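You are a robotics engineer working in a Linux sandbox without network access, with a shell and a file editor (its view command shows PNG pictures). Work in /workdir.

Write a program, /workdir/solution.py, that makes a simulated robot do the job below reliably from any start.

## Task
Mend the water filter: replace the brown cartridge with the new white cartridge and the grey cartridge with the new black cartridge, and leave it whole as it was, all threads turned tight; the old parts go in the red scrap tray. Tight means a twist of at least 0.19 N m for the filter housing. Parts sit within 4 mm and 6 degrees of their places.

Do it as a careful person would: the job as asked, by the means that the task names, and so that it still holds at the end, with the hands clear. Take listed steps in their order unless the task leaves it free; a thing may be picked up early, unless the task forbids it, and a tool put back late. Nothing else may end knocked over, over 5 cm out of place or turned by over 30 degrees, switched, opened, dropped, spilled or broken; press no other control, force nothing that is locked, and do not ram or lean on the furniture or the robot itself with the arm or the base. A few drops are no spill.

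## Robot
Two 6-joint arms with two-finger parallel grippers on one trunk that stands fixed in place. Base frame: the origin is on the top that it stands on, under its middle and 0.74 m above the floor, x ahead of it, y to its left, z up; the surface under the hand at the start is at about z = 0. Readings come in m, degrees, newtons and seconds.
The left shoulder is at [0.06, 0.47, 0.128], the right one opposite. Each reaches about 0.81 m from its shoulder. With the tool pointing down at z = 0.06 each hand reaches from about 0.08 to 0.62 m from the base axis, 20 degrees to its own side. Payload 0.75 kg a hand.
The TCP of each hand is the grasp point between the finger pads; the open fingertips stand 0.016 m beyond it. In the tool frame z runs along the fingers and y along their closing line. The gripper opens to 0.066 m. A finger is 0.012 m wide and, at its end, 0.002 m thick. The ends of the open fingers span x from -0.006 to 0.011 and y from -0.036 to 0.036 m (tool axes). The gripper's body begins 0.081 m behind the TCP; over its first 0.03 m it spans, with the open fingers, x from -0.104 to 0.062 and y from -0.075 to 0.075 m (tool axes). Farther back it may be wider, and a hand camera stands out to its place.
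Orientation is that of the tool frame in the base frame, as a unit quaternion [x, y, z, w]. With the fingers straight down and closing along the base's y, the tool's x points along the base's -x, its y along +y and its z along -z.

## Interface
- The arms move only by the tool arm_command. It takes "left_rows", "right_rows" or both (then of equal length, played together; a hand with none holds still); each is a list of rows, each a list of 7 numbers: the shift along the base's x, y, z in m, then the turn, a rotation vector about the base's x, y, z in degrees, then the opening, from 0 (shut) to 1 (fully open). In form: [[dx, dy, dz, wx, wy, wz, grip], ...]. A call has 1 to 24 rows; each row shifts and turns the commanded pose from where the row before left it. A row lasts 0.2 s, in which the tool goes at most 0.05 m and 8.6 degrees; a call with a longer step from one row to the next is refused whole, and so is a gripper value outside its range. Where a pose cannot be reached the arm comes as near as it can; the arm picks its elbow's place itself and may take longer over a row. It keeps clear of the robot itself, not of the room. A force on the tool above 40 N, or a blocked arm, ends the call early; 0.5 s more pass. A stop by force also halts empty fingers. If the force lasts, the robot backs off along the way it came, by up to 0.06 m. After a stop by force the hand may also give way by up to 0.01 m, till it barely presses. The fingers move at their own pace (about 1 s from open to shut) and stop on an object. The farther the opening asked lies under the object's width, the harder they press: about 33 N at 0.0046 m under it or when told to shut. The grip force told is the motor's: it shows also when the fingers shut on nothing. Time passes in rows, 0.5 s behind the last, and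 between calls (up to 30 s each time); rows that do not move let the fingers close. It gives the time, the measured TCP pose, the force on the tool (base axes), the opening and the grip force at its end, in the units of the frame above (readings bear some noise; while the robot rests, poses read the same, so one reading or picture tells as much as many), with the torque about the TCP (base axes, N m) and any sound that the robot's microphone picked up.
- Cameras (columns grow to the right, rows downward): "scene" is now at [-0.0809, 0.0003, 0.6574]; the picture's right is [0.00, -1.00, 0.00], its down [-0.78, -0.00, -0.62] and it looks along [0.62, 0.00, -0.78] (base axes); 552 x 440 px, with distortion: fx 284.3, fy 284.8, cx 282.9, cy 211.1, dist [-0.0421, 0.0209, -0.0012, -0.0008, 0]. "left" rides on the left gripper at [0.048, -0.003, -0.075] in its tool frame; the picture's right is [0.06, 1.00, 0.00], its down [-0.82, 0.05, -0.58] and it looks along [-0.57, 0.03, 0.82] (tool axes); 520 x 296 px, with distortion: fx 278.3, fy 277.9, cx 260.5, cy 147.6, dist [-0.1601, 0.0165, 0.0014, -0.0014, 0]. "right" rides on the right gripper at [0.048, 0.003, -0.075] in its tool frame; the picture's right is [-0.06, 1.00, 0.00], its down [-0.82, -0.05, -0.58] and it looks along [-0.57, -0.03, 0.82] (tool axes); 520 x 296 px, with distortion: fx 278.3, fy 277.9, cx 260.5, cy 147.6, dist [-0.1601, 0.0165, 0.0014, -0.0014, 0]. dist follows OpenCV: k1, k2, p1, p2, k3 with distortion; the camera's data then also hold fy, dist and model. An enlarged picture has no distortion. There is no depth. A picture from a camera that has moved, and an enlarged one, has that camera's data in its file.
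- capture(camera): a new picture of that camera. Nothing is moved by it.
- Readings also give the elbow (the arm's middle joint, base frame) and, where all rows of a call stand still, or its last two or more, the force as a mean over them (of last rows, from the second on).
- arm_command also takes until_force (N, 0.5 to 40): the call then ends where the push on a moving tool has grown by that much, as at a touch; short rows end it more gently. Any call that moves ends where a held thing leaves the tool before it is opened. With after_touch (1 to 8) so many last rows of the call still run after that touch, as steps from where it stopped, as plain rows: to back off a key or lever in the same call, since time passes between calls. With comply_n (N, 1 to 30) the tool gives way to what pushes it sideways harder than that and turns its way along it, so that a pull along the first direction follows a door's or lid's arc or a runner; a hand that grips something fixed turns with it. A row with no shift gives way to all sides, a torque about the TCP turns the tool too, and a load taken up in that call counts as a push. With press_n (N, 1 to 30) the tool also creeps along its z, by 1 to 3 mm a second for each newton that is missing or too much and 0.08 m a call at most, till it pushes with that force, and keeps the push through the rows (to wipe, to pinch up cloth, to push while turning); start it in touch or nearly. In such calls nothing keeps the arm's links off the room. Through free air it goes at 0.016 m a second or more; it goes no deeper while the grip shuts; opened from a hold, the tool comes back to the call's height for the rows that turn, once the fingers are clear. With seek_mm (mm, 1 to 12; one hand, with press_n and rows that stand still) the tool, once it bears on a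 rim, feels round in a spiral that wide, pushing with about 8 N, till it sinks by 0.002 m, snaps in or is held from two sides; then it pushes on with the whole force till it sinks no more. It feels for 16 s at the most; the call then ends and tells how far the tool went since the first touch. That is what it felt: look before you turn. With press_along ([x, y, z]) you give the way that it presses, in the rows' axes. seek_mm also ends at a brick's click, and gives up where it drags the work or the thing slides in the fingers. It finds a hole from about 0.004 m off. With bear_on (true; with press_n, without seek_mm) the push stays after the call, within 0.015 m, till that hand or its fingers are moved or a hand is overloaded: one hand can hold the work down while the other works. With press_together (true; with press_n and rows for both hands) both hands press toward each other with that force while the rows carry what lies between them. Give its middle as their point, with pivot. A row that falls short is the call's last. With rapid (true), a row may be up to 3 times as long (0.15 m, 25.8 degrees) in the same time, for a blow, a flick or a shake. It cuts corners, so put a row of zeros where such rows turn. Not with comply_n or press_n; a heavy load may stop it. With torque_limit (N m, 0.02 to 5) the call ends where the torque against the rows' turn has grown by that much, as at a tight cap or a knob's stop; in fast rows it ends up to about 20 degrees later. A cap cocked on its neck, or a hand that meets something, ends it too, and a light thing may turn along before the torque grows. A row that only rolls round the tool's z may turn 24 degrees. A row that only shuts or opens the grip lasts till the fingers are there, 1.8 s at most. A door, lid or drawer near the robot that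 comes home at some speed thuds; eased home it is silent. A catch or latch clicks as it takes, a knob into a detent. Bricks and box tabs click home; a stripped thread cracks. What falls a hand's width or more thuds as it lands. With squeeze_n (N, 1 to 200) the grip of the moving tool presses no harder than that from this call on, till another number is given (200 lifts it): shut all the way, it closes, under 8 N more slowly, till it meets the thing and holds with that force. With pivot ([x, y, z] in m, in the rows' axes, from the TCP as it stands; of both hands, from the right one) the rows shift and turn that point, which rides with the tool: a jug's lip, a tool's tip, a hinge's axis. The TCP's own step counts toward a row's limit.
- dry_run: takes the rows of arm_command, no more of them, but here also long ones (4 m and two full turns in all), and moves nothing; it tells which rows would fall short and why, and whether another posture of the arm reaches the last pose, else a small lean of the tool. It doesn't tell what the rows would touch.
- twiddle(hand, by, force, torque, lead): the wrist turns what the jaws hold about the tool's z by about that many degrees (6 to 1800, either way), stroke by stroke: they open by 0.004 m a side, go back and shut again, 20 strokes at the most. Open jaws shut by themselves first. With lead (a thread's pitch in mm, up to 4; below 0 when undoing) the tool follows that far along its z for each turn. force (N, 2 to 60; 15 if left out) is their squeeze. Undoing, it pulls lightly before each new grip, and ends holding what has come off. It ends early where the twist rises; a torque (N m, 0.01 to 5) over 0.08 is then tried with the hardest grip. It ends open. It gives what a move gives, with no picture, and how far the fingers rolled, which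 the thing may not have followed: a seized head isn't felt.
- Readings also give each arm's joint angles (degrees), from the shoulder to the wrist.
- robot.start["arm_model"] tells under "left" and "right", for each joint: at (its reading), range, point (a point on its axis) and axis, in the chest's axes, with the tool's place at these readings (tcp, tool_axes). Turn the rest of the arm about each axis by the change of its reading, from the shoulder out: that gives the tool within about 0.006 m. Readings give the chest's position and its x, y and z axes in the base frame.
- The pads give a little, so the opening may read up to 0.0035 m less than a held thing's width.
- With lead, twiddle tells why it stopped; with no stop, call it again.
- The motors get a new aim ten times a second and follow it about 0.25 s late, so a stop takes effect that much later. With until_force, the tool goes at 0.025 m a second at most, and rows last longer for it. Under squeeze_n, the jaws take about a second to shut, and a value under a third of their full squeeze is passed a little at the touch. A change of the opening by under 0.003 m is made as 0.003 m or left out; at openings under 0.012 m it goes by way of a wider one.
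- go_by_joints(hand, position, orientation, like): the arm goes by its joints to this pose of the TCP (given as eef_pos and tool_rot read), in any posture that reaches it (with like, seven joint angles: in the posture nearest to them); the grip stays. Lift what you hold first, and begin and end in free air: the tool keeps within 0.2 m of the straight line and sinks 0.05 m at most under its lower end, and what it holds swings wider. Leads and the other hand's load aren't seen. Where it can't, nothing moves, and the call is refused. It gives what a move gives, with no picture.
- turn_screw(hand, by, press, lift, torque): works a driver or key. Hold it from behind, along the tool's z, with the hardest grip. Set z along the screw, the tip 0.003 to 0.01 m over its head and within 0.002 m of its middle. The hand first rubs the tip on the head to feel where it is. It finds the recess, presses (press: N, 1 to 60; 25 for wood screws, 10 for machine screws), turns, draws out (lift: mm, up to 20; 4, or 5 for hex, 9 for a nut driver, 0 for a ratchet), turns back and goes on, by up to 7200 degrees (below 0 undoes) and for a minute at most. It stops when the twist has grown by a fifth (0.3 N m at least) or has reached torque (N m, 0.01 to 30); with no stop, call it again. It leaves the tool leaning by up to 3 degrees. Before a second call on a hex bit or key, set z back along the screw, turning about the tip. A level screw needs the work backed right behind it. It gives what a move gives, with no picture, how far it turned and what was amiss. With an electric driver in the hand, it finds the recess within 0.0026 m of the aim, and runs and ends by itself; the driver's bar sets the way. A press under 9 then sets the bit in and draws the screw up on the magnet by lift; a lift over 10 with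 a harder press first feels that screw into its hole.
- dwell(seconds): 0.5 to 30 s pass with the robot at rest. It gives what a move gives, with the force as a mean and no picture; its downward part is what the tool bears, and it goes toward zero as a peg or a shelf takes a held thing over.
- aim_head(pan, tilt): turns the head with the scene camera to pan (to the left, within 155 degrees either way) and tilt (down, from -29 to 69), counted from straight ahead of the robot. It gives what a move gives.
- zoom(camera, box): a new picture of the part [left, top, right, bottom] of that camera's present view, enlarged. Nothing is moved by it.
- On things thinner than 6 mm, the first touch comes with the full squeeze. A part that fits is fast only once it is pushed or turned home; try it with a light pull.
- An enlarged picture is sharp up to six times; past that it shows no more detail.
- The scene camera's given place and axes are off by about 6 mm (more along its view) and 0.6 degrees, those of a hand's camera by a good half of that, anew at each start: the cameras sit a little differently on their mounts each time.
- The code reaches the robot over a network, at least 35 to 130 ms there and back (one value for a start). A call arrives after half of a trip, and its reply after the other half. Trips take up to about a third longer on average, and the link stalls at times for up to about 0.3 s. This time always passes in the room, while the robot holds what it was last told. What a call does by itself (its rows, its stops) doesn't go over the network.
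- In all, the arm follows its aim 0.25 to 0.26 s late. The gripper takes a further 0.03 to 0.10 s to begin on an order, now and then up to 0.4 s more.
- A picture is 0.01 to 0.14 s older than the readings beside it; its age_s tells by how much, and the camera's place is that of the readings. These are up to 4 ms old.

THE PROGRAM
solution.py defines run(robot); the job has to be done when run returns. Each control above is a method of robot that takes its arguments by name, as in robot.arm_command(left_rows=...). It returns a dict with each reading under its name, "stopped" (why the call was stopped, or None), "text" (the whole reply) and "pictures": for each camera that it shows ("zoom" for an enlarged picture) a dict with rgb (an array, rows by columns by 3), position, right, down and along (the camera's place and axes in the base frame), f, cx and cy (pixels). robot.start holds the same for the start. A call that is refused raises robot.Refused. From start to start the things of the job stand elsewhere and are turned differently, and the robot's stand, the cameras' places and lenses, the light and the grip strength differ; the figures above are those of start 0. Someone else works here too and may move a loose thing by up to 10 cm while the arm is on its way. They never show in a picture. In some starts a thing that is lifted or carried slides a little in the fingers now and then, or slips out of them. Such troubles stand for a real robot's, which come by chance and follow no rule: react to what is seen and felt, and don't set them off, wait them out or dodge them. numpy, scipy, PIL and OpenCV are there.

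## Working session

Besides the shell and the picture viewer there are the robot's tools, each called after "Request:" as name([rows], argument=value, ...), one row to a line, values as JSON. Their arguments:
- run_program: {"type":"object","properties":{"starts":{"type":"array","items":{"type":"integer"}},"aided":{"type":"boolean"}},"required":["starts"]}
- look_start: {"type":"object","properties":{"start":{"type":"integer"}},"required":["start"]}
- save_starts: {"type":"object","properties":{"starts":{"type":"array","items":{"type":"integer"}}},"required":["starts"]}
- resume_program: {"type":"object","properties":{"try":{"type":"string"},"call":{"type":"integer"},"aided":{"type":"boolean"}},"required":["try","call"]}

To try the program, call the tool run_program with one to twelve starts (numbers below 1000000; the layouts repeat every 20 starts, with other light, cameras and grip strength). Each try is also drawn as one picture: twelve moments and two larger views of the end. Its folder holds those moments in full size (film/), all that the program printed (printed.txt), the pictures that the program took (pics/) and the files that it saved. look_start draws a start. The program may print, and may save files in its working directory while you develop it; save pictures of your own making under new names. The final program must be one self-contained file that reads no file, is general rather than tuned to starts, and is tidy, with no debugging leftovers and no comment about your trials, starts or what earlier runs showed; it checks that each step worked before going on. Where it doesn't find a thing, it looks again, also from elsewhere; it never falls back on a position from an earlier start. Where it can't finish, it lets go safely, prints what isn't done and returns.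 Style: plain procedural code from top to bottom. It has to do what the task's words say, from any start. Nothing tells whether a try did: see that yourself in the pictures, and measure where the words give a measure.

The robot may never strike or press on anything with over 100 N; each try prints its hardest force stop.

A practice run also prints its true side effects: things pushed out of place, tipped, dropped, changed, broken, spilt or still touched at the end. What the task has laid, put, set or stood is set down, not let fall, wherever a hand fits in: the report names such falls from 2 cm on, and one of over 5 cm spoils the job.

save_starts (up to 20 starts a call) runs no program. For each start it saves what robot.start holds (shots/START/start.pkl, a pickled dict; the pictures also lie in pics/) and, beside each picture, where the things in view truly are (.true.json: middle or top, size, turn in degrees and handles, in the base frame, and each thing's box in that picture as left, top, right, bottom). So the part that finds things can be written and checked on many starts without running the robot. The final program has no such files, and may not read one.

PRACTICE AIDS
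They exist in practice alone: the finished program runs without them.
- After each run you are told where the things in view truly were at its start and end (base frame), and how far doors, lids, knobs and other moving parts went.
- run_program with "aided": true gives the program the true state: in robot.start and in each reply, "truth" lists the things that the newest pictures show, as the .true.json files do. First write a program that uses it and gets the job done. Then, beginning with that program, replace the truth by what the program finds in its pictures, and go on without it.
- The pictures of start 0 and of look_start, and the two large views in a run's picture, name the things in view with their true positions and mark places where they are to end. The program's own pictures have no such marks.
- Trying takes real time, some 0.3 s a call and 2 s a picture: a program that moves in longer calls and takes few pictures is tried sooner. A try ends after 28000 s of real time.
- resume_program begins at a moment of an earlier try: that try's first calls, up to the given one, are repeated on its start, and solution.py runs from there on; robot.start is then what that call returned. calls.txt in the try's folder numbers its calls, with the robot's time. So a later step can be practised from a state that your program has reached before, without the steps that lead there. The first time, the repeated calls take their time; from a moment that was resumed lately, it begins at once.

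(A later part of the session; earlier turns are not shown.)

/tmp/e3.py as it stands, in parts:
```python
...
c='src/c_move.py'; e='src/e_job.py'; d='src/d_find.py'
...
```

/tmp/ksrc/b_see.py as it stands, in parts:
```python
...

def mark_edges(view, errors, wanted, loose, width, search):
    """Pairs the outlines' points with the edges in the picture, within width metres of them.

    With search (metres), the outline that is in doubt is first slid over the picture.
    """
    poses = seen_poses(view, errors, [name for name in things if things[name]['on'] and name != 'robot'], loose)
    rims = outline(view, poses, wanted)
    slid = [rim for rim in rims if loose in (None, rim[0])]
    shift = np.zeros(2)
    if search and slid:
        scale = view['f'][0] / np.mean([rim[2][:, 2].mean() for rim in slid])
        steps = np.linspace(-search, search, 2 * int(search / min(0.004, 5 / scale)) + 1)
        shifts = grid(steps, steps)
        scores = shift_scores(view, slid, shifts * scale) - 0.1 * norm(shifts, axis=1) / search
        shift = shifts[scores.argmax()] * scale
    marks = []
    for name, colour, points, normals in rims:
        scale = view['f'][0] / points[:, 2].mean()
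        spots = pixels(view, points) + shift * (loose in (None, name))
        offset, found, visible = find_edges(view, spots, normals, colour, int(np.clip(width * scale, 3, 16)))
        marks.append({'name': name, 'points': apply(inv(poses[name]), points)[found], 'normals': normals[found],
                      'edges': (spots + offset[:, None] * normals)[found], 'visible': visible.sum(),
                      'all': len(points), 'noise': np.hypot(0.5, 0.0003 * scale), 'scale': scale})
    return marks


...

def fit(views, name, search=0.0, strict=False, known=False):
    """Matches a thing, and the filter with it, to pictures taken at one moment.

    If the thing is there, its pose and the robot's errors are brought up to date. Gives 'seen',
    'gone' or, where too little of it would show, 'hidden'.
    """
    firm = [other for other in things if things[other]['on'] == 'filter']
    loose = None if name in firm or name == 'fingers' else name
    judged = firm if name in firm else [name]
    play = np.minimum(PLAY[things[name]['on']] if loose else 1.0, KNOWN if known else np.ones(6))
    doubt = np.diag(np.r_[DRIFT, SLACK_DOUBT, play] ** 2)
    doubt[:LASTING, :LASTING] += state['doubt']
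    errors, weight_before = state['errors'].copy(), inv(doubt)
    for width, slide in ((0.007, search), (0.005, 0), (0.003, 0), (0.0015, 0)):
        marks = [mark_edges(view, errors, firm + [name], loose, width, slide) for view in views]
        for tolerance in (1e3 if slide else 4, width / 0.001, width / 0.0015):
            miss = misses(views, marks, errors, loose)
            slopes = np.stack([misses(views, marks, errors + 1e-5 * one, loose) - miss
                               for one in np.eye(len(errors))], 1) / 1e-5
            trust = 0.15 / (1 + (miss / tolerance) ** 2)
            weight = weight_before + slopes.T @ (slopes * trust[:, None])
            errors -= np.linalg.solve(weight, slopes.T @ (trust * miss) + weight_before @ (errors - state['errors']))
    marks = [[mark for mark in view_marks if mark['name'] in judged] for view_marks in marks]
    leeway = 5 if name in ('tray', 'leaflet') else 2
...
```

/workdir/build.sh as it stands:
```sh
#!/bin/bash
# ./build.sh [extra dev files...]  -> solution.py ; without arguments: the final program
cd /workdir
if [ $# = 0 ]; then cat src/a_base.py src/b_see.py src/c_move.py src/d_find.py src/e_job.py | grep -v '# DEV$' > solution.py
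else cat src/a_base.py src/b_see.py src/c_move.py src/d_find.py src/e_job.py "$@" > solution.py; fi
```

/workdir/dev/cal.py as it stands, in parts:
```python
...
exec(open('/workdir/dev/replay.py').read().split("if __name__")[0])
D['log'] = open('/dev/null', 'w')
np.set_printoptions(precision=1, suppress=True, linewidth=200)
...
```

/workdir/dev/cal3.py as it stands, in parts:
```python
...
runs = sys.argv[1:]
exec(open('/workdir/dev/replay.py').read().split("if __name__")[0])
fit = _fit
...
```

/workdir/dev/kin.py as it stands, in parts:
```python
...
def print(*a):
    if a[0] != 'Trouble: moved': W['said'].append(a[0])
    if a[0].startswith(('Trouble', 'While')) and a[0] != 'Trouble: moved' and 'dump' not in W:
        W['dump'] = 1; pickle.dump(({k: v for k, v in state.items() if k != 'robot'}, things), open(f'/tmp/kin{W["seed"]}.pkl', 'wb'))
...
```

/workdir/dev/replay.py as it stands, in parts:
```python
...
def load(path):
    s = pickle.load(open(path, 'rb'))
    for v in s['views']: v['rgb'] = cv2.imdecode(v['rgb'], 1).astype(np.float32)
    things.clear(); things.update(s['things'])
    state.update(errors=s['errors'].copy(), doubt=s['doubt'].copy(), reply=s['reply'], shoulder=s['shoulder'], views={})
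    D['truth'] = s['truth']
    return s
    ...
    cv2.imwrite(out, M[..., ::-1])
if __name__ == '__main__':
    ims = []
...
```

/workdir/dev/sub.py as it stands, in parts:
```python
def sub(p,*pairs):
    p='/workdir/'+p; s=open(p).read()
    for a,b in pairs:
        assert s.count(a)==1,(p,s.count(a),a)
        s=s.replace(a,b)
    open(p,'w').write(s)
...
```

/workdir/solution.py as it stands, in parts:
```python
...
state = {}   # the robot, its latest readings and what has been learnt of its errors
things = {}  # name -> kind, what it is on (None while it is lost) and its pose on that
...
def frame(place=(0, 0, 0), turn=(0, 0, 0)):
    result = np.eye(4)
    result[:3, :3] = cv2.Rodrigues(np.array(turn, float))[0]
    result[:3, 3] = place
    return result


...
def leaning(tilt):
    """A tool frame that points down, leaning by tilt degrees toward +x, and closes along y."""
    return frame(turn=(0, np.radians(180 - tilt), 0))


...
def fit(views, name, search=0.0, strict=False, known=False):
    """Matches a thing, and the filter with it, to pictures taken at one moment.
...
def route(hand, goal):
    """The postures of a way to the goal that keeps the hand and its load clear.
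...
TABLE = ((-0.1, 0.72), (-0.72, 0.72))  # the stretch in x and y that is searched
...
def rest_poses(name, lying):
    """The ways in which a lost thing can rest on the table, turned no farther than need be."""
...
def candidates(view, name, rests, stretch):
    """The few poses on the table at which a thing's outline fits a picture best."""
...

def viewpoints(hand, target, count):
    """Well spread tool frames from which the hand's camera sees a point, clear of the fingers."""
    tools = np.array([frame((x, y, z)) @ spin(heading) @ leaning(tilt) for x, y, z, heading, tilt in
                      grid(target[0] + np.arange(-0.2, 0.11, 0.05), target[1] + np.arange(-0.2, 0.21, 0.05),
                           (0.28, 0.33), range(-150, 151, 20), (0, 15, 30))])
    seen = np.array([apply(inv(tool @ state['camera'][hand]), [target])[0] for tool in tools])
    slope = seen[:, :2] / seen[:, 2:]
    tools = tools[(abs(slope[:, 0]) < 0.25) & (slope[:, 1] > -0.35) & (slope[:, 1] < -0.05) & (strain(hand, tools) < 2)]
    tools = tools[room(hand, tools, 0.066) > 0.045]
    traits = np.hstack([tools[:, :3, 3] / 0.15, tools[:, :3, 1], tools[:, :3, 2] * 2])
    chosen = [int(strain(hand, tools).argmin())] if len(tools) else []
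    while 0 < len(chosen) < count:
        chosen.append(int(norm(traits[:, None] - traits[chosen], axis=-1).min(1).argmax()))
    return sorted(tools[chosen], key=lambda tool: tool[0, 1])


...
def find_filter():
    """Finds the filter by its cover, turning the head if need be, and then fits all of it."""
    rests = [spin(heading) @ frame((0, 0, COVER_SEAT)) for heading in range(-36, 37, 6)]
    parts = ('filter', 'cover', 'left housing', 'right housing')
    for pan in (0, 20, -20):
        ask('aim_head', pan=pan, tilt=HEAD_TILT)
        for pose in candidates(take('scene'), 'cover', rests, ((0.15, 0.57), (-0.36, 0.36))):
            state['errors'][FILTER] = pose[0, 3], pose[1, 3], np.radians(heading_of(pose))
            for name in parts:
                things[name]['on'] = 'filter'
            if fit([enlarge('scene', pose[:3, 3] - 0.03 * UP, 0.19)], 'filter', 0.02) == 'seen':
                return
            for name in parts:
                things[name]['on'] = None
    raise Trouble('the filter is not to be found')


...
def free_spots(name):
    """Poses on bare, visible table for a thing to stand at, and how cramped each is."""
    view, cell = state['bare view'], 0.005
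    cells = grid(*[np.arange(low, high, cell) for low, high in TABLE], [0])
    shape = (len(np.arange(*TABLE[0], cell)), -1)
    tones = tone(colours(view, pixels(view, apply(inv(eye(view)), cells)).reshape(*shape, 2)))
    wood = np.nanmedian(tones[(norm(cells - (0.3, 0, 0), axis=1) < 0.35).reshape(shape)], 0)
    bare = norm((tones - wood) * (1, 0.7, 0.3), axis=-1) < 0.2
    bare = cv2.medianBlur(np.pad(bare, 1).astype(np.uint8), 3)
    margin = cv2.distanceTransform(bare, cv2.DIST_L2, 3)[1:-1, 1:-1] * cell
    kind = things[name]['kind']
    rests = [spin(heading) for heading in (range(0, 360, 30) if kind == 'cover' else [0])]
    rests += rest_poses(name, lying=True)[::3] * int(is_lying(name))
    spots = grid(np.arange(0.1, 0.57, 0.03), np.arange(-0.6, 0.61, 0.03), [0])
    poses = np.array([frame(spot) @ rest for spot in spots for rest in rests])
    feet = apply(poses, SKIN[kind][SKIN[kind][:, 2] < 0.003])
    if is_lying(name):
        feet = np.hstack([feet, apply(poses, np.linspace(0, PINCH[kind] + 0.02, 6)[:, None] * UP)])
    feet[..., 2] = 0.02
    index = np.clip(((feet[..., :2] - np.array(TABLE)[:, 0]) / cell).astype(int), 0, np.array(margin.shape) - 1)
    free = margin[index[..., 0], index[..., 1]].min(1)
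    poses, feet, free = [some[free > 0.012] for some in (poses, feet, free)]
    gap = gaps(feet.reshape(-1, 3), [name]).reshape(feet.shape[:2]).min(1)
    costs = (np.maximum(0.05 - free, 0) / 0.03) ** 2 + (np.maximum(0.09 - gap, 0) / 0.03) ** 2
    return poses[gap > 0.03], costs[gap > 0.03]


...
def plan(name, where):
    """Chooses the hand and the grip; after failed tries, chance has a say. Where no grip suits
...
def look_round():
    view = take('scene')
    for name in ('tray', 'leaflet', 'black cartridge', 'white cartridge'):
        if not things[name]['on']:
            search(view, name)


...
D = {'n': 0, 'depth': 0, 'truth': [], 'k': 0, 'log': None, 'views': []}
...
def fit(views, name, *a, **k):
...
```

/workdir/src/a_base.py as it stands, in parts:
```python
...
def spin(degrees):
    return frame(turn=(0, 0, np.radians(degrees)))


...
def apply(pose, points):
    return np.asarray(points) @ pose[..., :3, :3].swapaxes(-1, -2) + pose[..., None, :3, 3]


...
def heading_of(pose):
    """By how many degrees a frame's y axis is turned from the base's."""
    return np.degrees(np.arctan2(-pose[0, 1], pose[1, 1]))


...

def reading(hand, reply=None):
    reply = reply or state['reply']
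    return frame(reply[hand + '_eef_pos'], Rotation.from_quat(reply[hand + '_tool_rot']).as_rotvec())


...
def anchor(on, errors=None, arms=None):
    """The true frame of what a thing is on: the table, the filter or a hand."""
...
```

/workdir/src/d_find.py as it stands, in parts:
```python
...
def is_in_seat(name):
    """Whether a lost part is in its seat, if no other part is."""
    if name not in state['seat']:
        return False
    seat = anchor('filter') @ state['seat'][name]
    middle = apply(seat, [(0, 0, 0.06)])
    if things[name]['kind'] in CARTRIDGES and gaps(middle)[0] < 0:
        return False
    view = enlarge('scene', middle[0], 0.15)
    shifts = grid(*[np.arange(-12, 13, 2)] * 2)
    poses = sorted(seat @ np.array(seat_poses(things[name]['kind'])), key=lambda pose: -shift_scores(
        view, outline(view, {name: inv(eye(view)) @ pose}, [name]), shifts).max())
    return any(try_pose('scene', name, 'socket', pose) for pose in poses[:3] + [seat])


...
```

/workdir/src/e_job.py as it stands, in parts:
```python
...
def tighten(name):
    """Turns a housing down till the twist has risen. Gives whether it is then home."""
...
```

```bash
cd /workdir && cat > dev/edge.py <<'E'
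import sys, glob
exec(open('/workdir/dev/replay.py').read().split("if __name__")[0])
D['log'] = open('/dev/null', 'w')
s = load('runs/037_start83/fit088.pkl')
keep, th = pickle.load(open(sorted(glob.glob('runs/037_start83/ck*.pkl'))[3], 'rb'))
for k, v in keep.items(): state.setdefault(k, v)
v = s['views'][0]
state['bare view'] = dict(v, rgb=np.random.default_rng(0).uniform(0, 255, v['rgb'].shape).astype(np.float32))
def t(label, f):
    try: r = f(); print(label, 'ok', str(r)[:60].replace('\n', ' '))
    except Trouble as e: print(label, 'Trouble', e)
    except Exception as e: print(label, 'CRASH', repr(e), [x.name for x in _tb.extract_tb(e.__traceback__)][-3:])
t('free', lambda: len(free_spots('right housing')[0]))
t('plan table', lambda: plan('right housing', 'table'))
t('plan cover', lambda: plan('cover', 'table'))
t('viewpoints', lambda: viewpoints('left', np.array([2., 2., 0.]), 3))
things['white cartridge']['pose'] = frame((1.5, 0, 0))
t('plan far', lambda: plan('white cartridge', 'seat'))
things['tray']['pose'] = frame((1.5, 0.5, 0))
t('plan far tray', lambda: plan('black cartridge', 'tray'))
black = dict(v, rgb=v['rgb'] * 0)
t('fit black', lambda: fit([black], 'filter', 0.02))
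t('cand black', lambda: candidates(black, 'tray', rest_poses('tray', False), TABLE))
t('route far', lambda: route('left', frame((1.5, 0, 0.2)) @ leaning(0)))
E
python3 dev/edge.py 2>&1 | tail -20; ./build.sh; python3 -m pyflakes solution.py 2>&1 | head; awk 'length > 120' solution.py | wc -l; grep -c "DEV\|last fit" solution.py; wc -l solution.py; rm -rf snap/src037b; cp -r src snap/src038
```

```text
free ok 0
plan table Trouble no hand can move the right housing
plan cover Trouble no hand can move the cover
viewpoints ok []
plan far Trouble no hand can move the white cartridge
plan far tray Trouble no hand can move the black cartridge
fit black ok hidden
cand black ok []
route far Trouble the left hand finds no clear way
python3.13: No module named pyflakes
0
0
1738 solution.py
```

Request:
run_program(starts=[84,85,86,87,88,89,90,91,92,93,94,95])

```text
start 84: the program ran to its end; ended at 1309 s after 928 calls; force stops 0; side effects: none; picture: runs/038_start84/film.png
truly, at the start (base frame, m): white cartridge middle [0.22, -0.055, 0.06], turned 158.0 degrees; black cartridge middle [0.23, 0.124, 0.06], turned 170.0 degrees; filter housing middle [0.33, -0.04, 0.115], turned -90.0 degrees; filter housing middle [0.33, -0.18, 0.115], turned -90.0 degrees; white filter cover middle [0.33, -0.11, 0.176], turned -90.0 degrees; brown cartridge middle [0.33, -0.04, 0.096], turned -90.0 degrees; grey cartridge middle [0.33, -0.18, 0.096], turned -90.0 degrees; red scrap tray top [0.27, -0.42, 0.004], turned -90.0 degrees; red scrap tray middle [0.27, -0.42, 0.02], turned -90.0 degrees
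truly, at the end (base frame, m): white cartridge middle [0.33, -0.04, 0.096], turned 151.0 degrees; black cartridge middle [0.331, -0.18, 0.096], turned 147.0 degrees; filter housing middle [0.33, -0.04, 0.115], turned -66.0 degrees; filter housing middle [0.33, -0.18, 0.115], turned -73.0 degrees; white filter cover middle [0.33, -0.11, 0.176], turned -90.0 degrees; brown cartridge middle [0.27, -0.466, 0.064], turned -148.0 degrees; grey cartridge middle [0.272, -0.376, 0.064], turned -151.0 degrees; red scrap tray top [0.27, -0.42, 0.004], turned -90.0 degrees; red scrap tray middle [0.27, -0.42, 0.02], turned -90.0 degrees
The filter is mended.

start 85: the program ran to its end; ended at 1336 s after 935 calls; force stops 0; side effects: none; picture: runs/038_start85/film.png
truly, at the start (base frame, m): white cartridge middle [0.422, 0.033, 0.06], turned -120.0 degrees; black cartridge middle [0.281, 0.277, 0.06], turned -124.0 degrees; filter housing middle [0.33, 0.06, 0.115], turned -90.0 degrees; filter housing middle [0.33, -0.08, 0.115], turned -90.0 degrees; white filter cover middle [0.33, -0.01, 0.176], turned -90.0 degrees; brown cartridge middle [0.33, 0.06, 0.096], turned -90.0 degrees; grey cartridge middle [0.33, -0.08, 0.096], turned -90.0 degrees; red scrap tray top [0.27, -0.32, 0.004], turned -90.0 degrees; red scrap tray middle [0.27, -0.32, 0.02], turned -90.0 degrees
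truly, at the end (base frame, m): white cartridge middle [0.329, 0.06, 0.096], turned -120.0 degrees; black cartridge middle [0.33, -0.08, 0.096], turned 179.0 degrees; filter housing middle [0.33, 0.06, 0.115], turned -77.0 degrees; filter housing middle [0.33, -0.08, 0.115], turned -39.0 degrees; white filter cover middle [0.33, -0.011, 0.176], turned -90.0 degrees; brown cartridge middle [0.273, -0.366, 0.064], turned -134.0 degrees; grey cartridge middle [0.273, -0.276, 0.064], turned -150.0 degrees; red scrap tray top [0.27, -0.32, 0.004], turned -90.0 degrees; red scrap tray middle [0.27, -0.32, 0.02], turned -90.0 degrees
The filter is mended.

start 86: the program ran to its end; ended at 1329 s after 959 calls; force stops 0; side effects: none; picture: runs/038_start86/film.png
truly, at the start (base frame, m): white cartridge middle [0.195, 0.315, 0.06], turned 78.0 degrees; black cartridge middle [0.075, 0.184, 0.06], turned 107.0 degrees; filter housing middle [0.33, 0.11, 0.115], turned -90.0 degrees; filter housing middle [0.33, -0.03, 0.115], turned -90.0 degrees; white filter cover middle [0.33, 0.04, 0.176], turned -90.0 degrees; brown cartridge middle [0.33, 0.11, 0.096], turned -90.0 degrees; grey cartridge middle [0.33, -0.03, 0.096], turned -90.0 degrees; red scrap tray top [0.27, -0.27, 0.004], turned -90.0 degrees; red scrap tray middle [0.27, -0.27, 0.02], turned -90.0 degrees; leaflet middle [0.542, 0.298, 0.133], turned -95.0 degrees
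truly, at the end (base frame, m): white cartridge middle [0.329, 0.11, 0.096], turned 62.0 degrees; black cartridge middle [0.329, -0.03, 0.096], turned 111.0 degrees; filter housing middle [0.33, 0.11, 0.115], turned -11.0 degrees; filter housing middle [0.33, -0.03, 0.115], turned -101.0 degrees; white filter cover middle [0.33, 0.04, 0.176], turned -89.0 degrees; brown cartridge middle [0.273, -0.316, 0.064], turned -106.0 degrees; grey cartridge middle [0.272, -0.223, 0.064], turned -75.0 degrees; red scrap tray top [0.27, -0.27, 0.004], turned -90.0 degrees; red scrap tray middle [0.27, -0.27, 0.02], turned -90.0 degrees; leaflet middle [0.542, 0.298, 0.133], turned -95.0 degrees
The filter is mended.

start 87: the program ran to its end; ended at 1321 s after 931 calls; force stops 0; side effects: none; picture: runs/038_start87/film.png
truly, at the start (base frame, m): white cartridge middle [0.104, 0.087, 0.06], turned 147.0 degrees; black cartridge middle [0.252, 0.039, 0.06], turned -102.0 degrees; filter housing middle [0.33, 0.16, 0.115], turned -90.0 degrees; filter housing middle [0.33, 0.02, 0.115], turned -90.0 degrees; white filter cover middle [0.33, 0.09, 0.176], turned -90.0 degrees; brown cartridge middle [0.33, 0.16, 0.096], turned -90.0 degrees; grey cartridge middle [0.33, 0.02, 0.096], turned -90.0 degrees; red scrap tray top [0.27, -0.22, 0.004], turned -90.0 degrees; red scrap tray middle [0.27, -0.22, 0.02], turned -90.0 degrees; leaflet middle [0.59, 0.353, 0.133], turned -86.0 degrees
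truly, at the end (base frame, m): white cartridge middle [0.329, 0.16, 0.096], turned 161.0 degrees; black cartridge middle [0.329, 0.02, 0.096], turned -131.0 degrees; filter housing middle [0.33, 0.16, 0.115], turned -41.0 degrees; filter housing middle [0.33, 0.02, 0.115], turned -73.0 degrees; white filter cover middle [0.33, 0.09, 0.176], turned -90.0 degrees; brown cartridge middle [0.272, -0.175, 0.064], turned -76.0 degrees; grey cartridge middle [0.272, -0.263, 0.064], turned -65.0 degrees; red scrap tray top [0.27, -0.22, 0.004], turned -90.0 degrees; leaflet middle [0.59, 0.353, 0.133], turned -86.0 degrees; red scrap tray middle [0.27, -0.22, 0.02], turned -90.0 degrees
The filter is mended.

start 88: the program ran to its end; ended at 1312 s after 948 calls; force stops 0; side effects: none; picture: runs/038_start88/film.png
truly, at the start (base frame, m): white cartridge middle [0.271, 0.007, 0.06], turned 177.0 degrees; black cartridge middle [0.339, 0.21, 0.06], turned 14.0 degrees; filter housing middle [0.38, 0.06, 0.115], turned -90.0 degrees; filter housing middle [0.38, -0.08, 0.115], turned -90.0 degrees; white filter cover middle [0.38, -0.01, 0.176], turned -90.0 degrees; brown cartridge middle [0.38, 0.06, 0.096], turned -90.0 degrees; grey cartridge middle [0.38, -0.08, 0.096], turned -90.0 degrees; red scrap tray top [0.32, -0.32, 0.004], turned -90.0 degrees; red scrap tray middle [0.32, -0.32, 0.02], turned -90.0 degrees
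truly, at the end (base frame, m): white cartridge middle [0.38, 0.06, 0.096], turned -173.0 degrees; black cartridge middle [0.379, -0.079, 0.096], turned -59.0 degrees; filter housing middle [0.38, 0.06, 0.115], turned -170.0 degrees; filter housing middle [0.38, -0.08, 0.115], turned -40.0 degrees; white filter cover middle [0.38, -0.01, 0.176], turned -89.0 degrees; brown cartridge middle [0.324, -0.366, 0.064], turned -180.0 degrees; grey cartridge middle [0.323, -0.275, 0.064], turned -150.0 degrees; red scrap tray top [0.32, -0.32, 0.004], turned -90.0 degrees; red scrap tray middle [0.32, -0.32, 0.02], turned -90.0 degrees
The filter is mended.

start 89: the program ran to its end; ended at 1386 s after 951 calls; force stops 0; side effects: none; picture: runs/038_start89/film.png
truly, at the start (base frame, m): white cartridge middle [0.268, 0.078, 0.06], turned -145.0 degrees; black cartridge middle [0.311, 0.225, 0.06], turned -136.0 degrees; filter housing middle [0.38, 0.06, 0.115], turned -90.0 degrees; filter housing middle [0.38, -0.08, 0.115], turned -90.0 degrees; white filter cover middle [0.38, -0.01, 0.176], turned -90.0 degrees; brown cartridge middle [0.38, 0.06, 0.096], turned -90.0 degrees; grey cartridge middle [0.38, -0.08, 0.096], turned -90.0 degrees; red scrap tray top [0.32, -0.32, 0.004], turned -90.0 degrees; red scrap tray middle [0.32, -0.32, 0.02], turned -90.0 degrees
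truly, at the end (base frame, m): white cartridge middle [0.379, 0.06, 0.096], turned -138.0 degrees; black cartridge middle [0.379, -0.079, 0.096], turned 150.0 degrees; filter housing middle [0.38, 0.06, 0.115], turned -92.0 degrees; filter housing middle [0.38, -0.08, 0.115], turned -56.0 degrees; white filter cover middle [0.38, -0.01, 0.176], turned -90.0 degrees; brown cartridge middle [0.328, -0.371, 0.064], turned -115.0 degrees; grey cartridge middle [0.338, -0.299, 0.026], turned 131.0 degrees; red scrap tray top [0.323, -0.32, 0.004], turned -91.0 degrees; red scrap tray middle [0.323, -0.32, 0.02], turned -91.0 degrees
Trouble: stopped in row 6 (right hand): the held thing left the tool; the commanded pose is now the measured one
The filter is mended.

start 90: the program ran to its end; ended at 1304 s after 932 calls; force stops 0; side effects: none; picture: runs/038_start90/film.png
truly, at the start (base frame, m): white cartridge middle [0.089, 0.288, 0.06], turned 92.0 degrees; black cartridge middle [0.346, 0.395, 0.06], turned -114.0 degrees; filter housing middle [0.33, 0.16, 0.115], turned -90.0 degrees; filter housing middle [0.33, 0.02, 0.115], turned -90.0 degrees; white filter cover middle [0.33, 0.09, 0.176], turned -90.0 degrees; brown cartridge middle [0.33, 0.16, 0.096], turned -90.0 degrees; grey cartridge middle [0.33, 0.02, 0.096], turned -90.0 degrees; red scrap tray top [0.27, -0.22, 0.004], turned -90.0 degrees; red scrap tray middle [0.27, -0.22, 0.02], turned -90.0 degrees; leaflet middle [0.613, 0.448, 0.133], turned -87.0 degrees
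truly, at the end (base frame, m): white cartridge middle [0.329, 0.16, 0.096], turned 115.0 degrees; black cartridge middle [0.33, 0.021, 0.096], turned -164.0 degrees; filter housing middle [0.33, 0.16, 0.115], turned -89.0 degrees; filter housing middle [0.33, 0.02, 0.115], turned -77.0 degrees; white filter cover middle [0.33, 0.09, 0.176], turned -90.0 degrees; brown cartridge middle [0.242, -0.173, 0.064], turned -75.0 degrees; grey cartridge middle [0.272, -0.266, 0.064], turned -62.0 degrees; red scrap tray top [0.27, -0.22, 0.004], turned -90.0 degrees; leaflet middle [0.613, 0.448, 0.133], turned -87.0 degrees; red scrap tray middle [0.27, -0.22, 0.02], turned -90.0 degrees
The filter is mended.

start 91: the program ran to its end; ended at 1331 s after 936 calls; force stops 0; side effects: none; picture: runs/038_start91/film.png
truly, at the start (base frame, m): white cartridge middle [0.278, 0.286, 0.06], turned -167.0 degrees; black cartridge middle [0.181, 0.05, 0.06], turned 163.0 degrees; filter housing middle [0.33, 0.11, 0.115], turned -90.0 degrees; filter housing middle [0.33, -0.03, 0.115], turned -90.0 degrees; white filter cover middle [0.33, 0.04, 0.176], turned -90.0 degrees; brown cartridge middle [0.33, 0.11, 0.096], turned -90.0 degrees; grey cartridge middle [0.33, -0.03, 0.096], turned -90.0 degrees; red scrap tray top [0.27, -0.27, 0.004], turned -90.0 degrees; red scrap tray middle [0.27, -0.27, 0.02], turned -90.0 degrees
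truly, at the end (base frame, m): white cartridge middle [0.329, 0.109, 0.096], turned 169.0 degrees; black cartridge middle [0.33, -0.03, 0.096], turned 155.0 degrees; filter housing middle [0.33, 0.11, 0.115], turned -73.0 degrees; filter housing middle [0.33, -0.03, 0.115], turned -41.0 degrees; white filter cover middle [0.33, 0.04, 0.176], turned -89.0 degrees; brown cartridge middle [0.273, -0.314, 0.064], turned -105.0 degrees; grey cartridge middle [0.273, -0.223, 0.064], turned -77.0 degrees; red scrap tray top [0.27, -0.27, 0.004], turned -90.0 degrees; red scrap tray middle [0.27, -0.27, 0.02], turned -90.0 degrees; leaflet middle [0.601, 0.417, 0.133], turned -105.0 degrees
The filter is mended.

start 92: the program ran to its end; ended at 1480 s after 1015 calls; force stops 0; side effects: none; picture: runs/038_start92/film.png
truly, at the start (base frame, m): white cartridge middle [0.387, 0.315, 0.06], turned -67.0 degrees; black cartridge middle [0.203, 0.133, 0.06], turned 126.0 degrees; filter housing middle [0.38, 0.11, 0.115], turned -90.0 degrees; filter housing middle [0.38, -0.03, 0.115], turned -90.0 degrees; white filter cover middle [0.38, 0.04, 0.176], turned -90.0 degrees; brown cartridge middle [0.38, 0.11, 0.096], turned -90.0 degrees; grey cartridge middle [0.38, -0.03, 0.096], turned -90.0 degrees; red scrap tray top [0.32, -0.27, 0.004], turned -90.0 degrees; red scrap tray middle [0.32, -0.27, 0.02], turned -90.0 degrees; leaflet middle [0.596, 0.282, 0.133], turned -100.0 degrees
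truly, at the end (base frame, m): white cartridge middle [0.379, 0.11, 0.096], turned -105.0 degrees; black cartridge middle [0.38, -0.029, 0.096], turned 96.0 degrees; filter housing middle [0.38, 0.11, 0.115], turned -94.0 degrees; filter housing middle [0.38, -0.03, 0.115], turned 5.0 degrees; white filter cover middle [0.379, 0.04, 0.176], turned -89.0 degrees; brown cartridge middle [0.324, -0.316, 0.064], turned -150.0 degrees; grey cartridge middle [0.324, -0.222, 0.064], turned -78.0 degrees; red scrap tray top [0.32, -0.27, 0.004], turned -90.0 degrees; red scrap tray middle [0.32, -0.27, 0.02], turned -90.0 degrees; leaflet middle [0.596, 0.282, 0.133], turned -100.0 degrees
The filter is mended.

start 93: the program ran to its end; ended at 1321 s after 916 calls; force stops 0; side effects: none; picture: runs/038_start93/film.png
truly, at the start (base frame, m): white cartridge middle [0.405, 0.194, 0.06], turned -79.0 degrees; black cartridge middle [0.48, 0.046, 0.06], turned 14.0 degrees; filter housing middle [0.33, -0.04, 0.115], turned -90.0 degrees; filter housing middle [0.33, -0.18, 0.115], turned -90.0 degrees; white filter cover middle [0.33, -0.11, 0.176], turned -90.0 degrees; brown cartridge middle [0.33, -0.04, 0.096], turned -90.0 degrees; grey cartridge middle [0.33, -0.18, 0.096], turned -90.0 degrees; red scrap tray top [0.27, -0.42, 0.004], turned -90.0 degrees; red scrap tray middle [0.27, -0.42, 0.02], turned -90.0 degrees
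truly, at the end (base frame, m): white cartridge middle [0.329, -0.04, 0.096], turned -96.0 degrees; black cartridge middle [0.329, -0.179, 0.096], turned -6.0 degrees; filter housing middle [0.33, -0.04, 0.115], turned -55.0 degrees; filter housing middle [0.33, -0.18, 0.115], turned -61.0 degrees; white filter cover middle [0.33, -0.11, 0.176], turned -90.0 degrees; brown cartridge middle [0.273, -0.464, 0.064], turned -146.0 degrees; grey cartridge middle [0.273, -0.376, 0.064], turned -148.0 degrees; red scrap tray top [0.27, -0.42, 0.004], turned -90.0 degrees; red scrap tray middle [0.27, -0.42, 0.02], turned -90.0 degrees
The filter is mended.

start 94: the program ran to its end; ended at 1336 s after 939 calls; force stops 0; side effects: none; picture: runs/038_start94/film.png
truly, at the start (base frame, m): white cartridge middle [0.118, 0.106, 0.06], turned 173.0 degrees; black cartridge middle [0.232, 0.189, 0.06], turned -108.0 degrees; filter housing middle [0.33, 0.06, 0.115], turned -90.0 degrees; filter housing middle [0.33, -0.08, 0.115], turned -90.0 degrees; white filter cover middle [0.33, -0.01, 0.176], turned -90.0 degrees; brown cartridge middle [0.33, 0.06, 0.096], turned -90.0 degrees; grey cartridge middle [0.33, -0.08, 0.096], turned -90.0 degrees; red scrap tray top [0.27, -0.32, 0.004], turned -90.0 degrees; red scrap tray middle [0.27, -0.32, 0.02], turned -90.0 degrees
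truly, at the end (base frame, m): white cartridge middle [0.329, 0.06, 0.096], turned -162.0 degrees; black cartridge middle [0.33, -0.079, 0.096], turned -162.0 degrees; filter housing middle [0.33, 0.06, 0.115], turned -130.0 degrees; filter housing middle [0.33, -0.08, 0.115], turned -91.0 degrees; white filter cover middle [0.33, -0.01, 0.176], turned -89.0 degrees; brown cartridge middle [0.274, -0.366, 0.064], turned -134.0 degrees; grey cartridge middle [0.272, -0.276, 0.064], turned -149.0 degrees; red scrap tray top [0.27, -0.32, 0.004], turned -90.0 degrees; leaflet middle [0.553, 0.388, 0.133], turned -93.0 degrees; red scrap tray middle [0.27, -0.32, 0.02], turned -90.0 degrees
The filter is mended.

start 95: the program ran to its end; ended at 1361 s after 929 calls; force stops 0; side effects: none; picture: runs/038_start95/film.png
truly, at the start (base frame, m): white cartridge middle [0.178, 0.096, 0.06], turned -138.0 degrees; black cartridge middle [0.287, 0.343, 0.06], turned -1.0 degrees; filter housing middle [0.38, 0.06, 0.115], turned -90.0 degrees; filter housing middle [0.38, -0.08, 0.115], turned -90.0 degrees; white filter cover middle [0.38, -0.01, 0.176], turned -90.0 degrees; brown cartridge middle [0.38, 0.06, 0.096], turned -90.0 degrees; grey cartridge middle [0.38, -0.08, 0.096], turned -90.0 degrees; red scrap tray top [0.32, -0.32, 0.004], turned -90.0 degrees; red scrap tray middle [0.32, -0.32, 0.02], turned -90.0 degrees
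truly, at the end (base frame, m): white cartridge middle [0.38, 0.06, 0.096], turned -130.0 degrees; black cartridge middle [0.379, -0.079, 0.096], turned -78.0 degrees; filter housing middle [0.38, 0.06, 0.115], turned 0.0 degrees; filter housing middle [0.38, -0.08, 0.115], turned -48.0 degrees; white filter cover middle [0.379, -0.01, 0.176], turned -91.0 degrees; brown cartridge middle [0.324, -0.367, 0.064], turned 179.0 degrees; grey cartridge middle [0.326, -0.273, 0.064], turned -75.0 degrees; red scrap tray top [0.32, -0.32, 0.004], turned -90.0 degrees; red scrap tray middle [0.32, -0.32, 0.02], turned -90.0 degrees
The filter is mended.
```

```bash
cd /workdir; ls runs/038_start89; sed -n '700,704p' runs/038_start89/calls.txt | cut -c1-260; grep -n "torque_limit" runs/038_start89/calls.txt | tail -3 | cut -c1-260; cmp runs/038_start89/solution.py solution.py && echo same
```

```text
calls.txt
film
film.png
pics
printed.txt
solution.py
700 1002.9 s arm_command
701 1008.3 s arm_command
702 1013.7 s arm_command
703 1014.9 s arm_command
704 1015.0 s zoom
same
```

View /workdir/runs/038_start89/film.png

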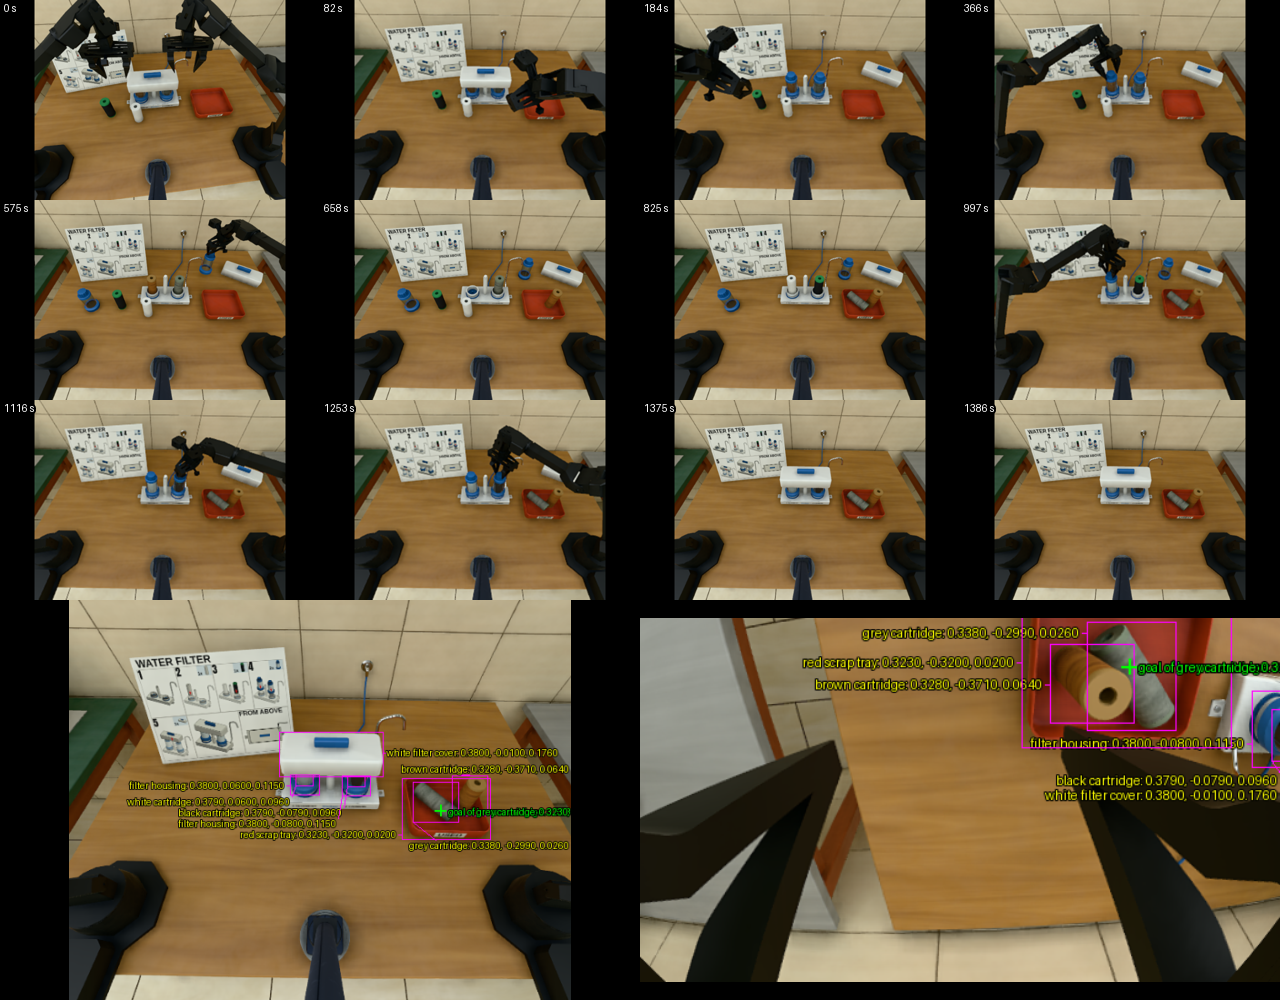

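```bash
cd /workdir && diff <(sed -n '/^def tighten/,/^# -----/p' snap/src037/e_job.py) <(sed -n '/^def tighten/,/^# -----/p' solution.py) && echo "tighten unchanged"; python3 - <<'E'
import re, glob, numpy as np
rows = []
for d in sorted(glob.glob('runs/037_start*')):
    log = open(d + '/log.txt').read()
    for m in re.finditer(r'> tighten (\w+) housing.*?< tighten[^\n]*', log, re.S):
        T = [(float(t.split(',')[2]), float(o), int(n)) for n, t, o in re.findall(r' n=(\d+) d .*? T \[([^\]]*)\] o ([\d.]+)', m.group(0))]
        held = [t for t in T if t[1] < 0.045]
        free = [t[0] for t in held[:-12] if t[2] > 10]
        rows.append((held[-1][0], max(free), 'True' in m.group(0).splitlines()[-1]))
r = np.array(rows, float)
print(len(r), 'housings; last twist min/max', r[:,0].min(), r[:,0].max(), '; free-running max', r[:,1].max(), '; least margin', (r[:,0]-r[:,1]).min().round(2), '; judged tight', int(r[:,2].sum()))
E
grep -L "The filter is mended" runs/038_start*/printed.txt | wc -l; grep -h "Trouble\|While\|Not done" runs/038_start*/printed.txt; grep -n "open(\|import \|#" solution.py | grep -v "# ---" | cut -c1-150
```

```text
tighten unchanged
24 housings; last twist min/max 0.46 0.75 ; free-running max 0.25 ; least margin 0.31 ; judged tight 0
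0
Trouble: stopped in row 6 (right hand): the held thing left the tool; the commanded pose is now the measured one
9:import cv2
10:import numpy as np
11:from numpy.linalg import inv, norm
12:from scipy.sparse.csgraph import dijkstra
13:from scipy.spatial.transform import Rotation
18:state = {}   # the robot, its latest readings and what has been learnt of its errors
19:things = {}  # name -> kind, what it is on (None while it is lost) and its pose on that
155:WIDTH = {'cover': 0.0155, 'housing': 0.039, **dict.fromkeys(CARTRIDGES, 0.0445)}  # where it is held
156:PINCH = {'cover': 0.067, 'housing': 0.1305, **dict.fromkeys(CARTRIDGES, 0.102)}   # how high it is held
158:COVER_SEAT = 0.14      # heights of the feet of the parts on the filter
163:TIGHTENING = 0.45      # N m as read, which leaves room for the wrist's friction
189:# One vector holds all that is estimated. Its last three parts are taken anew for each look.
190:MOUNT = {'scene': slice(0, 6), 'left': slice(6, 12), 'right': slice(12, 18)}  # camera on its mount
191:OFFSETS = {'left': slice(18, 24), 'right': slice(24, 30)}                     # joint readings
192:SHIFTS = {'left': slice(30, 36), 'right': slice(36, 42)}                      # arm's foot, gripper
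193:FILTER = slice(42, 45)                                                        # x, y and heading
194:SLACK = {'left': slice(45, 51), 'right': slice(51, 57)}                       # play of the tool
195:MOVE = slice(57, 63)                                                          # the thing looked at
277:# How far a thing may be from its recorded pose (shift, turn), by what it is on. A part is on
278:# 'filter' when it is fast there, and in 'socket' while it is loose.
282:KNOWN = (0.002, 0.002, 0.001, 0.01, 0.01, 0.03)  # the same, once it has been seen from close by
561:LEVERS = np.array([0.35, 1, 1, 0.25, 0.25, 0.2])  # metres of way for each part of a posture
562:JOINT_LAG = np.array([0.002, 0.015, 0.004, 0.001, 0.001, 0.001])  # radians
831:        behind = (asked - sunk)[1:]  # the first step only takes up the joints' play
845:TABLE = ((-0.1, 0.72), (-0.72, 0.72))  # the stretch in x and y that is searched
1064:APPROACH = 0.065  # from how far back the fingers come straight at a thing
```

```bash
cd /workdir && grep -h "< tighten" runs/037_start8[0-1]/log.txt | cut -c1-100; grep -c "does not get tight" runs/037_start*/printed.txt | cut -d: -f2 | tr '\n' ' '; echo; python3 - <<'E'
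import ast, re
src = open('solution.py').read(); tree = ast.parse(src)
loads = [n.id for n in ast.walk(tree) if isinstance(n, ast.Name) and isinstance(n.ctx, ast.Load)]
top = []
for n in tree.body:
    if isinstance(n, (ast.FunctionDef, ast.ClassDef)): top.append(n.name)
    elif isinstance(n, (ast.Import, ast.ImportFrom)): top += [a.asname or a.name for a in n.names]
    elif isinstance(n, ast.Assign): top += [x.id for t in n.targets for x in ast.walk(t) if isinstance(x, ast.Name)]
print('unused top-level:', [t for t in top if t not in loads], 'dups', {t for t in top if top.count(t) > 1})
calls = [n for n in ast.walk(tree) if isinstance(n, ast.Call) and isinstance(n.func, ast.Name)]
for f in [n for n in tree.body if isinstance(n, ast.FunctionDef)]:
    ld = {n.id for n in ast.walk(f) if isinstance(n, ast.Name) and isinstance(n.ctx, ast.Load)}
    st = {n.id for n in ast.walk(f) if isinstance(n, ast.Name) and isinstance(n.ctx, ast.Store)} | {a.arg for a in f.args.args}
    if st - ld - {'_'}: print(f.name, 'unused locals', st - ld - {'_'})
    sh = st & set(top)
    if sh: print(f.name, 'shadows', sh)
    args = [a.arg for a in f.args.args]
    for i, a in list(enumerate(args))[len(args) - len(f.args.defaults):]:
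        if not any(c.func.id == f.name and (len(c.args) > i or any(k.arg in (a, None) for k in c.keywords)) for c in calls): print(f.name, 'default never overridden', a)
print(sorted(set(re.findall(r"state\['([^']+)'\]", src))))
E
```

```text
< tighten cpu 4.4  c=[0.3354 0.1596 0.115 ] tilt=0.0
< tighten cpu 5.1  c=[0.3356 0.0196 0.115 ] tilt=0.0
< tighten cpu 5.5  c=[ 0.3814 -0.0409  0.115 ] tilt=0.0
< tighten cpu 5.2  c=[ 0.3819 -0.1809  0.115 ] tilt=0.0
0 0 0 0 0 0 0 0 0 0 0 0 
unused top-level: ['dijkstra', 'run'] dups set()
reading default never overridden reply
mark_edges shadows {'search'}
fit shadows {'slide', 'search'}
is_in_seat shadows {'seat'}
righted shadows {'seat'}
['aim', 'bare view', 'camera', 'doubt', 'errors', 'failed tries', 'grip', 'heard', 'lag', 'reply', 'robot', 'seat', 'shoulder', 'under', 'views']
```

```bash
cd /workdir && cp solution.py snap/solution038.py && python3 - <<'E'
exec(open('/workdir/dev/sub.py').read())
sub('src/a_base.py', ("from scipy.sparse.csgraph import dijkstra\n", ""),
    ("def reading(hand, reply=None):\n    reply = reply or state['reply']\n", "def reading(hand):\n    reply = state['reply']\n"))
sub('src/b_see.py',
    ("def mark_edges(view, errors, wanted, loose, width, search):", "def mark_edges(view, errors, wanted, loose, width, roam):"),
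    ("With search (metres), the", "With roam (metres), the"),
    ("    if search and slid:", "    if roam and slid:"),
    ("np.linspace(-search, search, 2 * int(search / min", "np.linspace(-roam, roam, 2 * int(roam / min"),
    ("norm(shifts, axis=1) / search", "norm(shifts, axis=1) / roam"),
    ("def fit(views, name, search=0.0,", "def fit(views, name, off_by=0.0,"),
    ("for width, slide in ((0.007, search),", "for width, roam in ((0.007, off_by),"),
    ("loose, width, slide) for view", "loose, width, roam) for view"),
    ("(1e3 if slide else 4,", "(1e3 if roam else 4,"))
sub('src/d_find.py',
    ("    seat = anchor('filter') @ state['seat'][name]\n    middle = apply(seat,", "    seated = anchor('filter') @ state['seat'][name]\n    middle = apply(seated,"),
    ("sorted(seat @ np.array(", "sorted(seated @ np.array("), ("poses[:3] + [seat])", "poses[:3] + [seated])"))
sub('src/e_job.py',
    ("    seat = anchor('filter') @ state['seat'][name]\n    return seat @ spin(heading_of(inv(seat) @ pose))",
     "    seated = anchor('filter') @ state['seat'][name]\n    return seated @ spin(heading_of(inv(seated) @ pose))"))
E
./build.sh; diff snap/solution038.py solution.py | grep '^>' | cut -c1-130; grep -n "search=\|reading([a-z]*, " solution.py; awk 'length > 120' solution.py | wc -l; sed -n '/^def mark_edges/,/^# -----/p;/^def is_in_seat/,/^def survey/p;/^def righted/,/^def best/p' solution.py | grep -nw "search\|slide\|seat" ; python3 dev/edge.py | grep -c CRASH; python3 dev/replay.py 037_start77 15 | cut -c1-80; cp -r src snap/src039
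```

```text
> def reading(hand):
>     reply = state['reply']
> def mark_edges(view, errors, wanted, loose, width, roam):
>     With roam (metres), the outline that is in doubt is first slid over the picture.
>     if roam and slid:
>         steps = np.linspace(-roam, roam, 2 * int(roam / min(0.004, 5 / scale)) + 1)
>         scores = shift_scores(view, slid, shifts * scale) - 0.1 * norm(shifts, axis=1) / roam
> def fit(views, name, off_by=0.0, strict=False, known=False):
>     for width, roam in ((0.007, off_by), (0.005, 0), (0.003, 0), (0.0015, 0)):
>         marks = [mark_edges(view, errors, firm + [name], loose, width, roam) for view in views]
>         for tolerance in (1e3 if roam else 4, width / 0.001, width / 0.0015):
>     seated = anchor('filter') @ state['seat'][name]
>     middle = apply(seated, [(0, 0, 0.06)])
>     poses = sorted(seated @ np.array(seat_poses(things[name]['kind'])), key=lambda pose: -shift_scores(
>     return any(try_pose('scene', name, 'socket', pose) for pose in poses[:3] + [seated])
>     seated = anchor('filter') @ state['seat'][name]
>     return seated @ spin(heading_of(inv(seated) @ pose))
0
83:    """Whether a lost part is in its seat, if no other part is."""
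84:    if name not in state['seat']:
86:    seated = anchor('filter') @ state['seat'][name]
102:    seated = anchor('filter') @ state['seat'][name]
0
FIT001 filter filter ['right'] -> seen m/v/w 123/150/211 sur 19 c=[ 0.3801 -0.03
```

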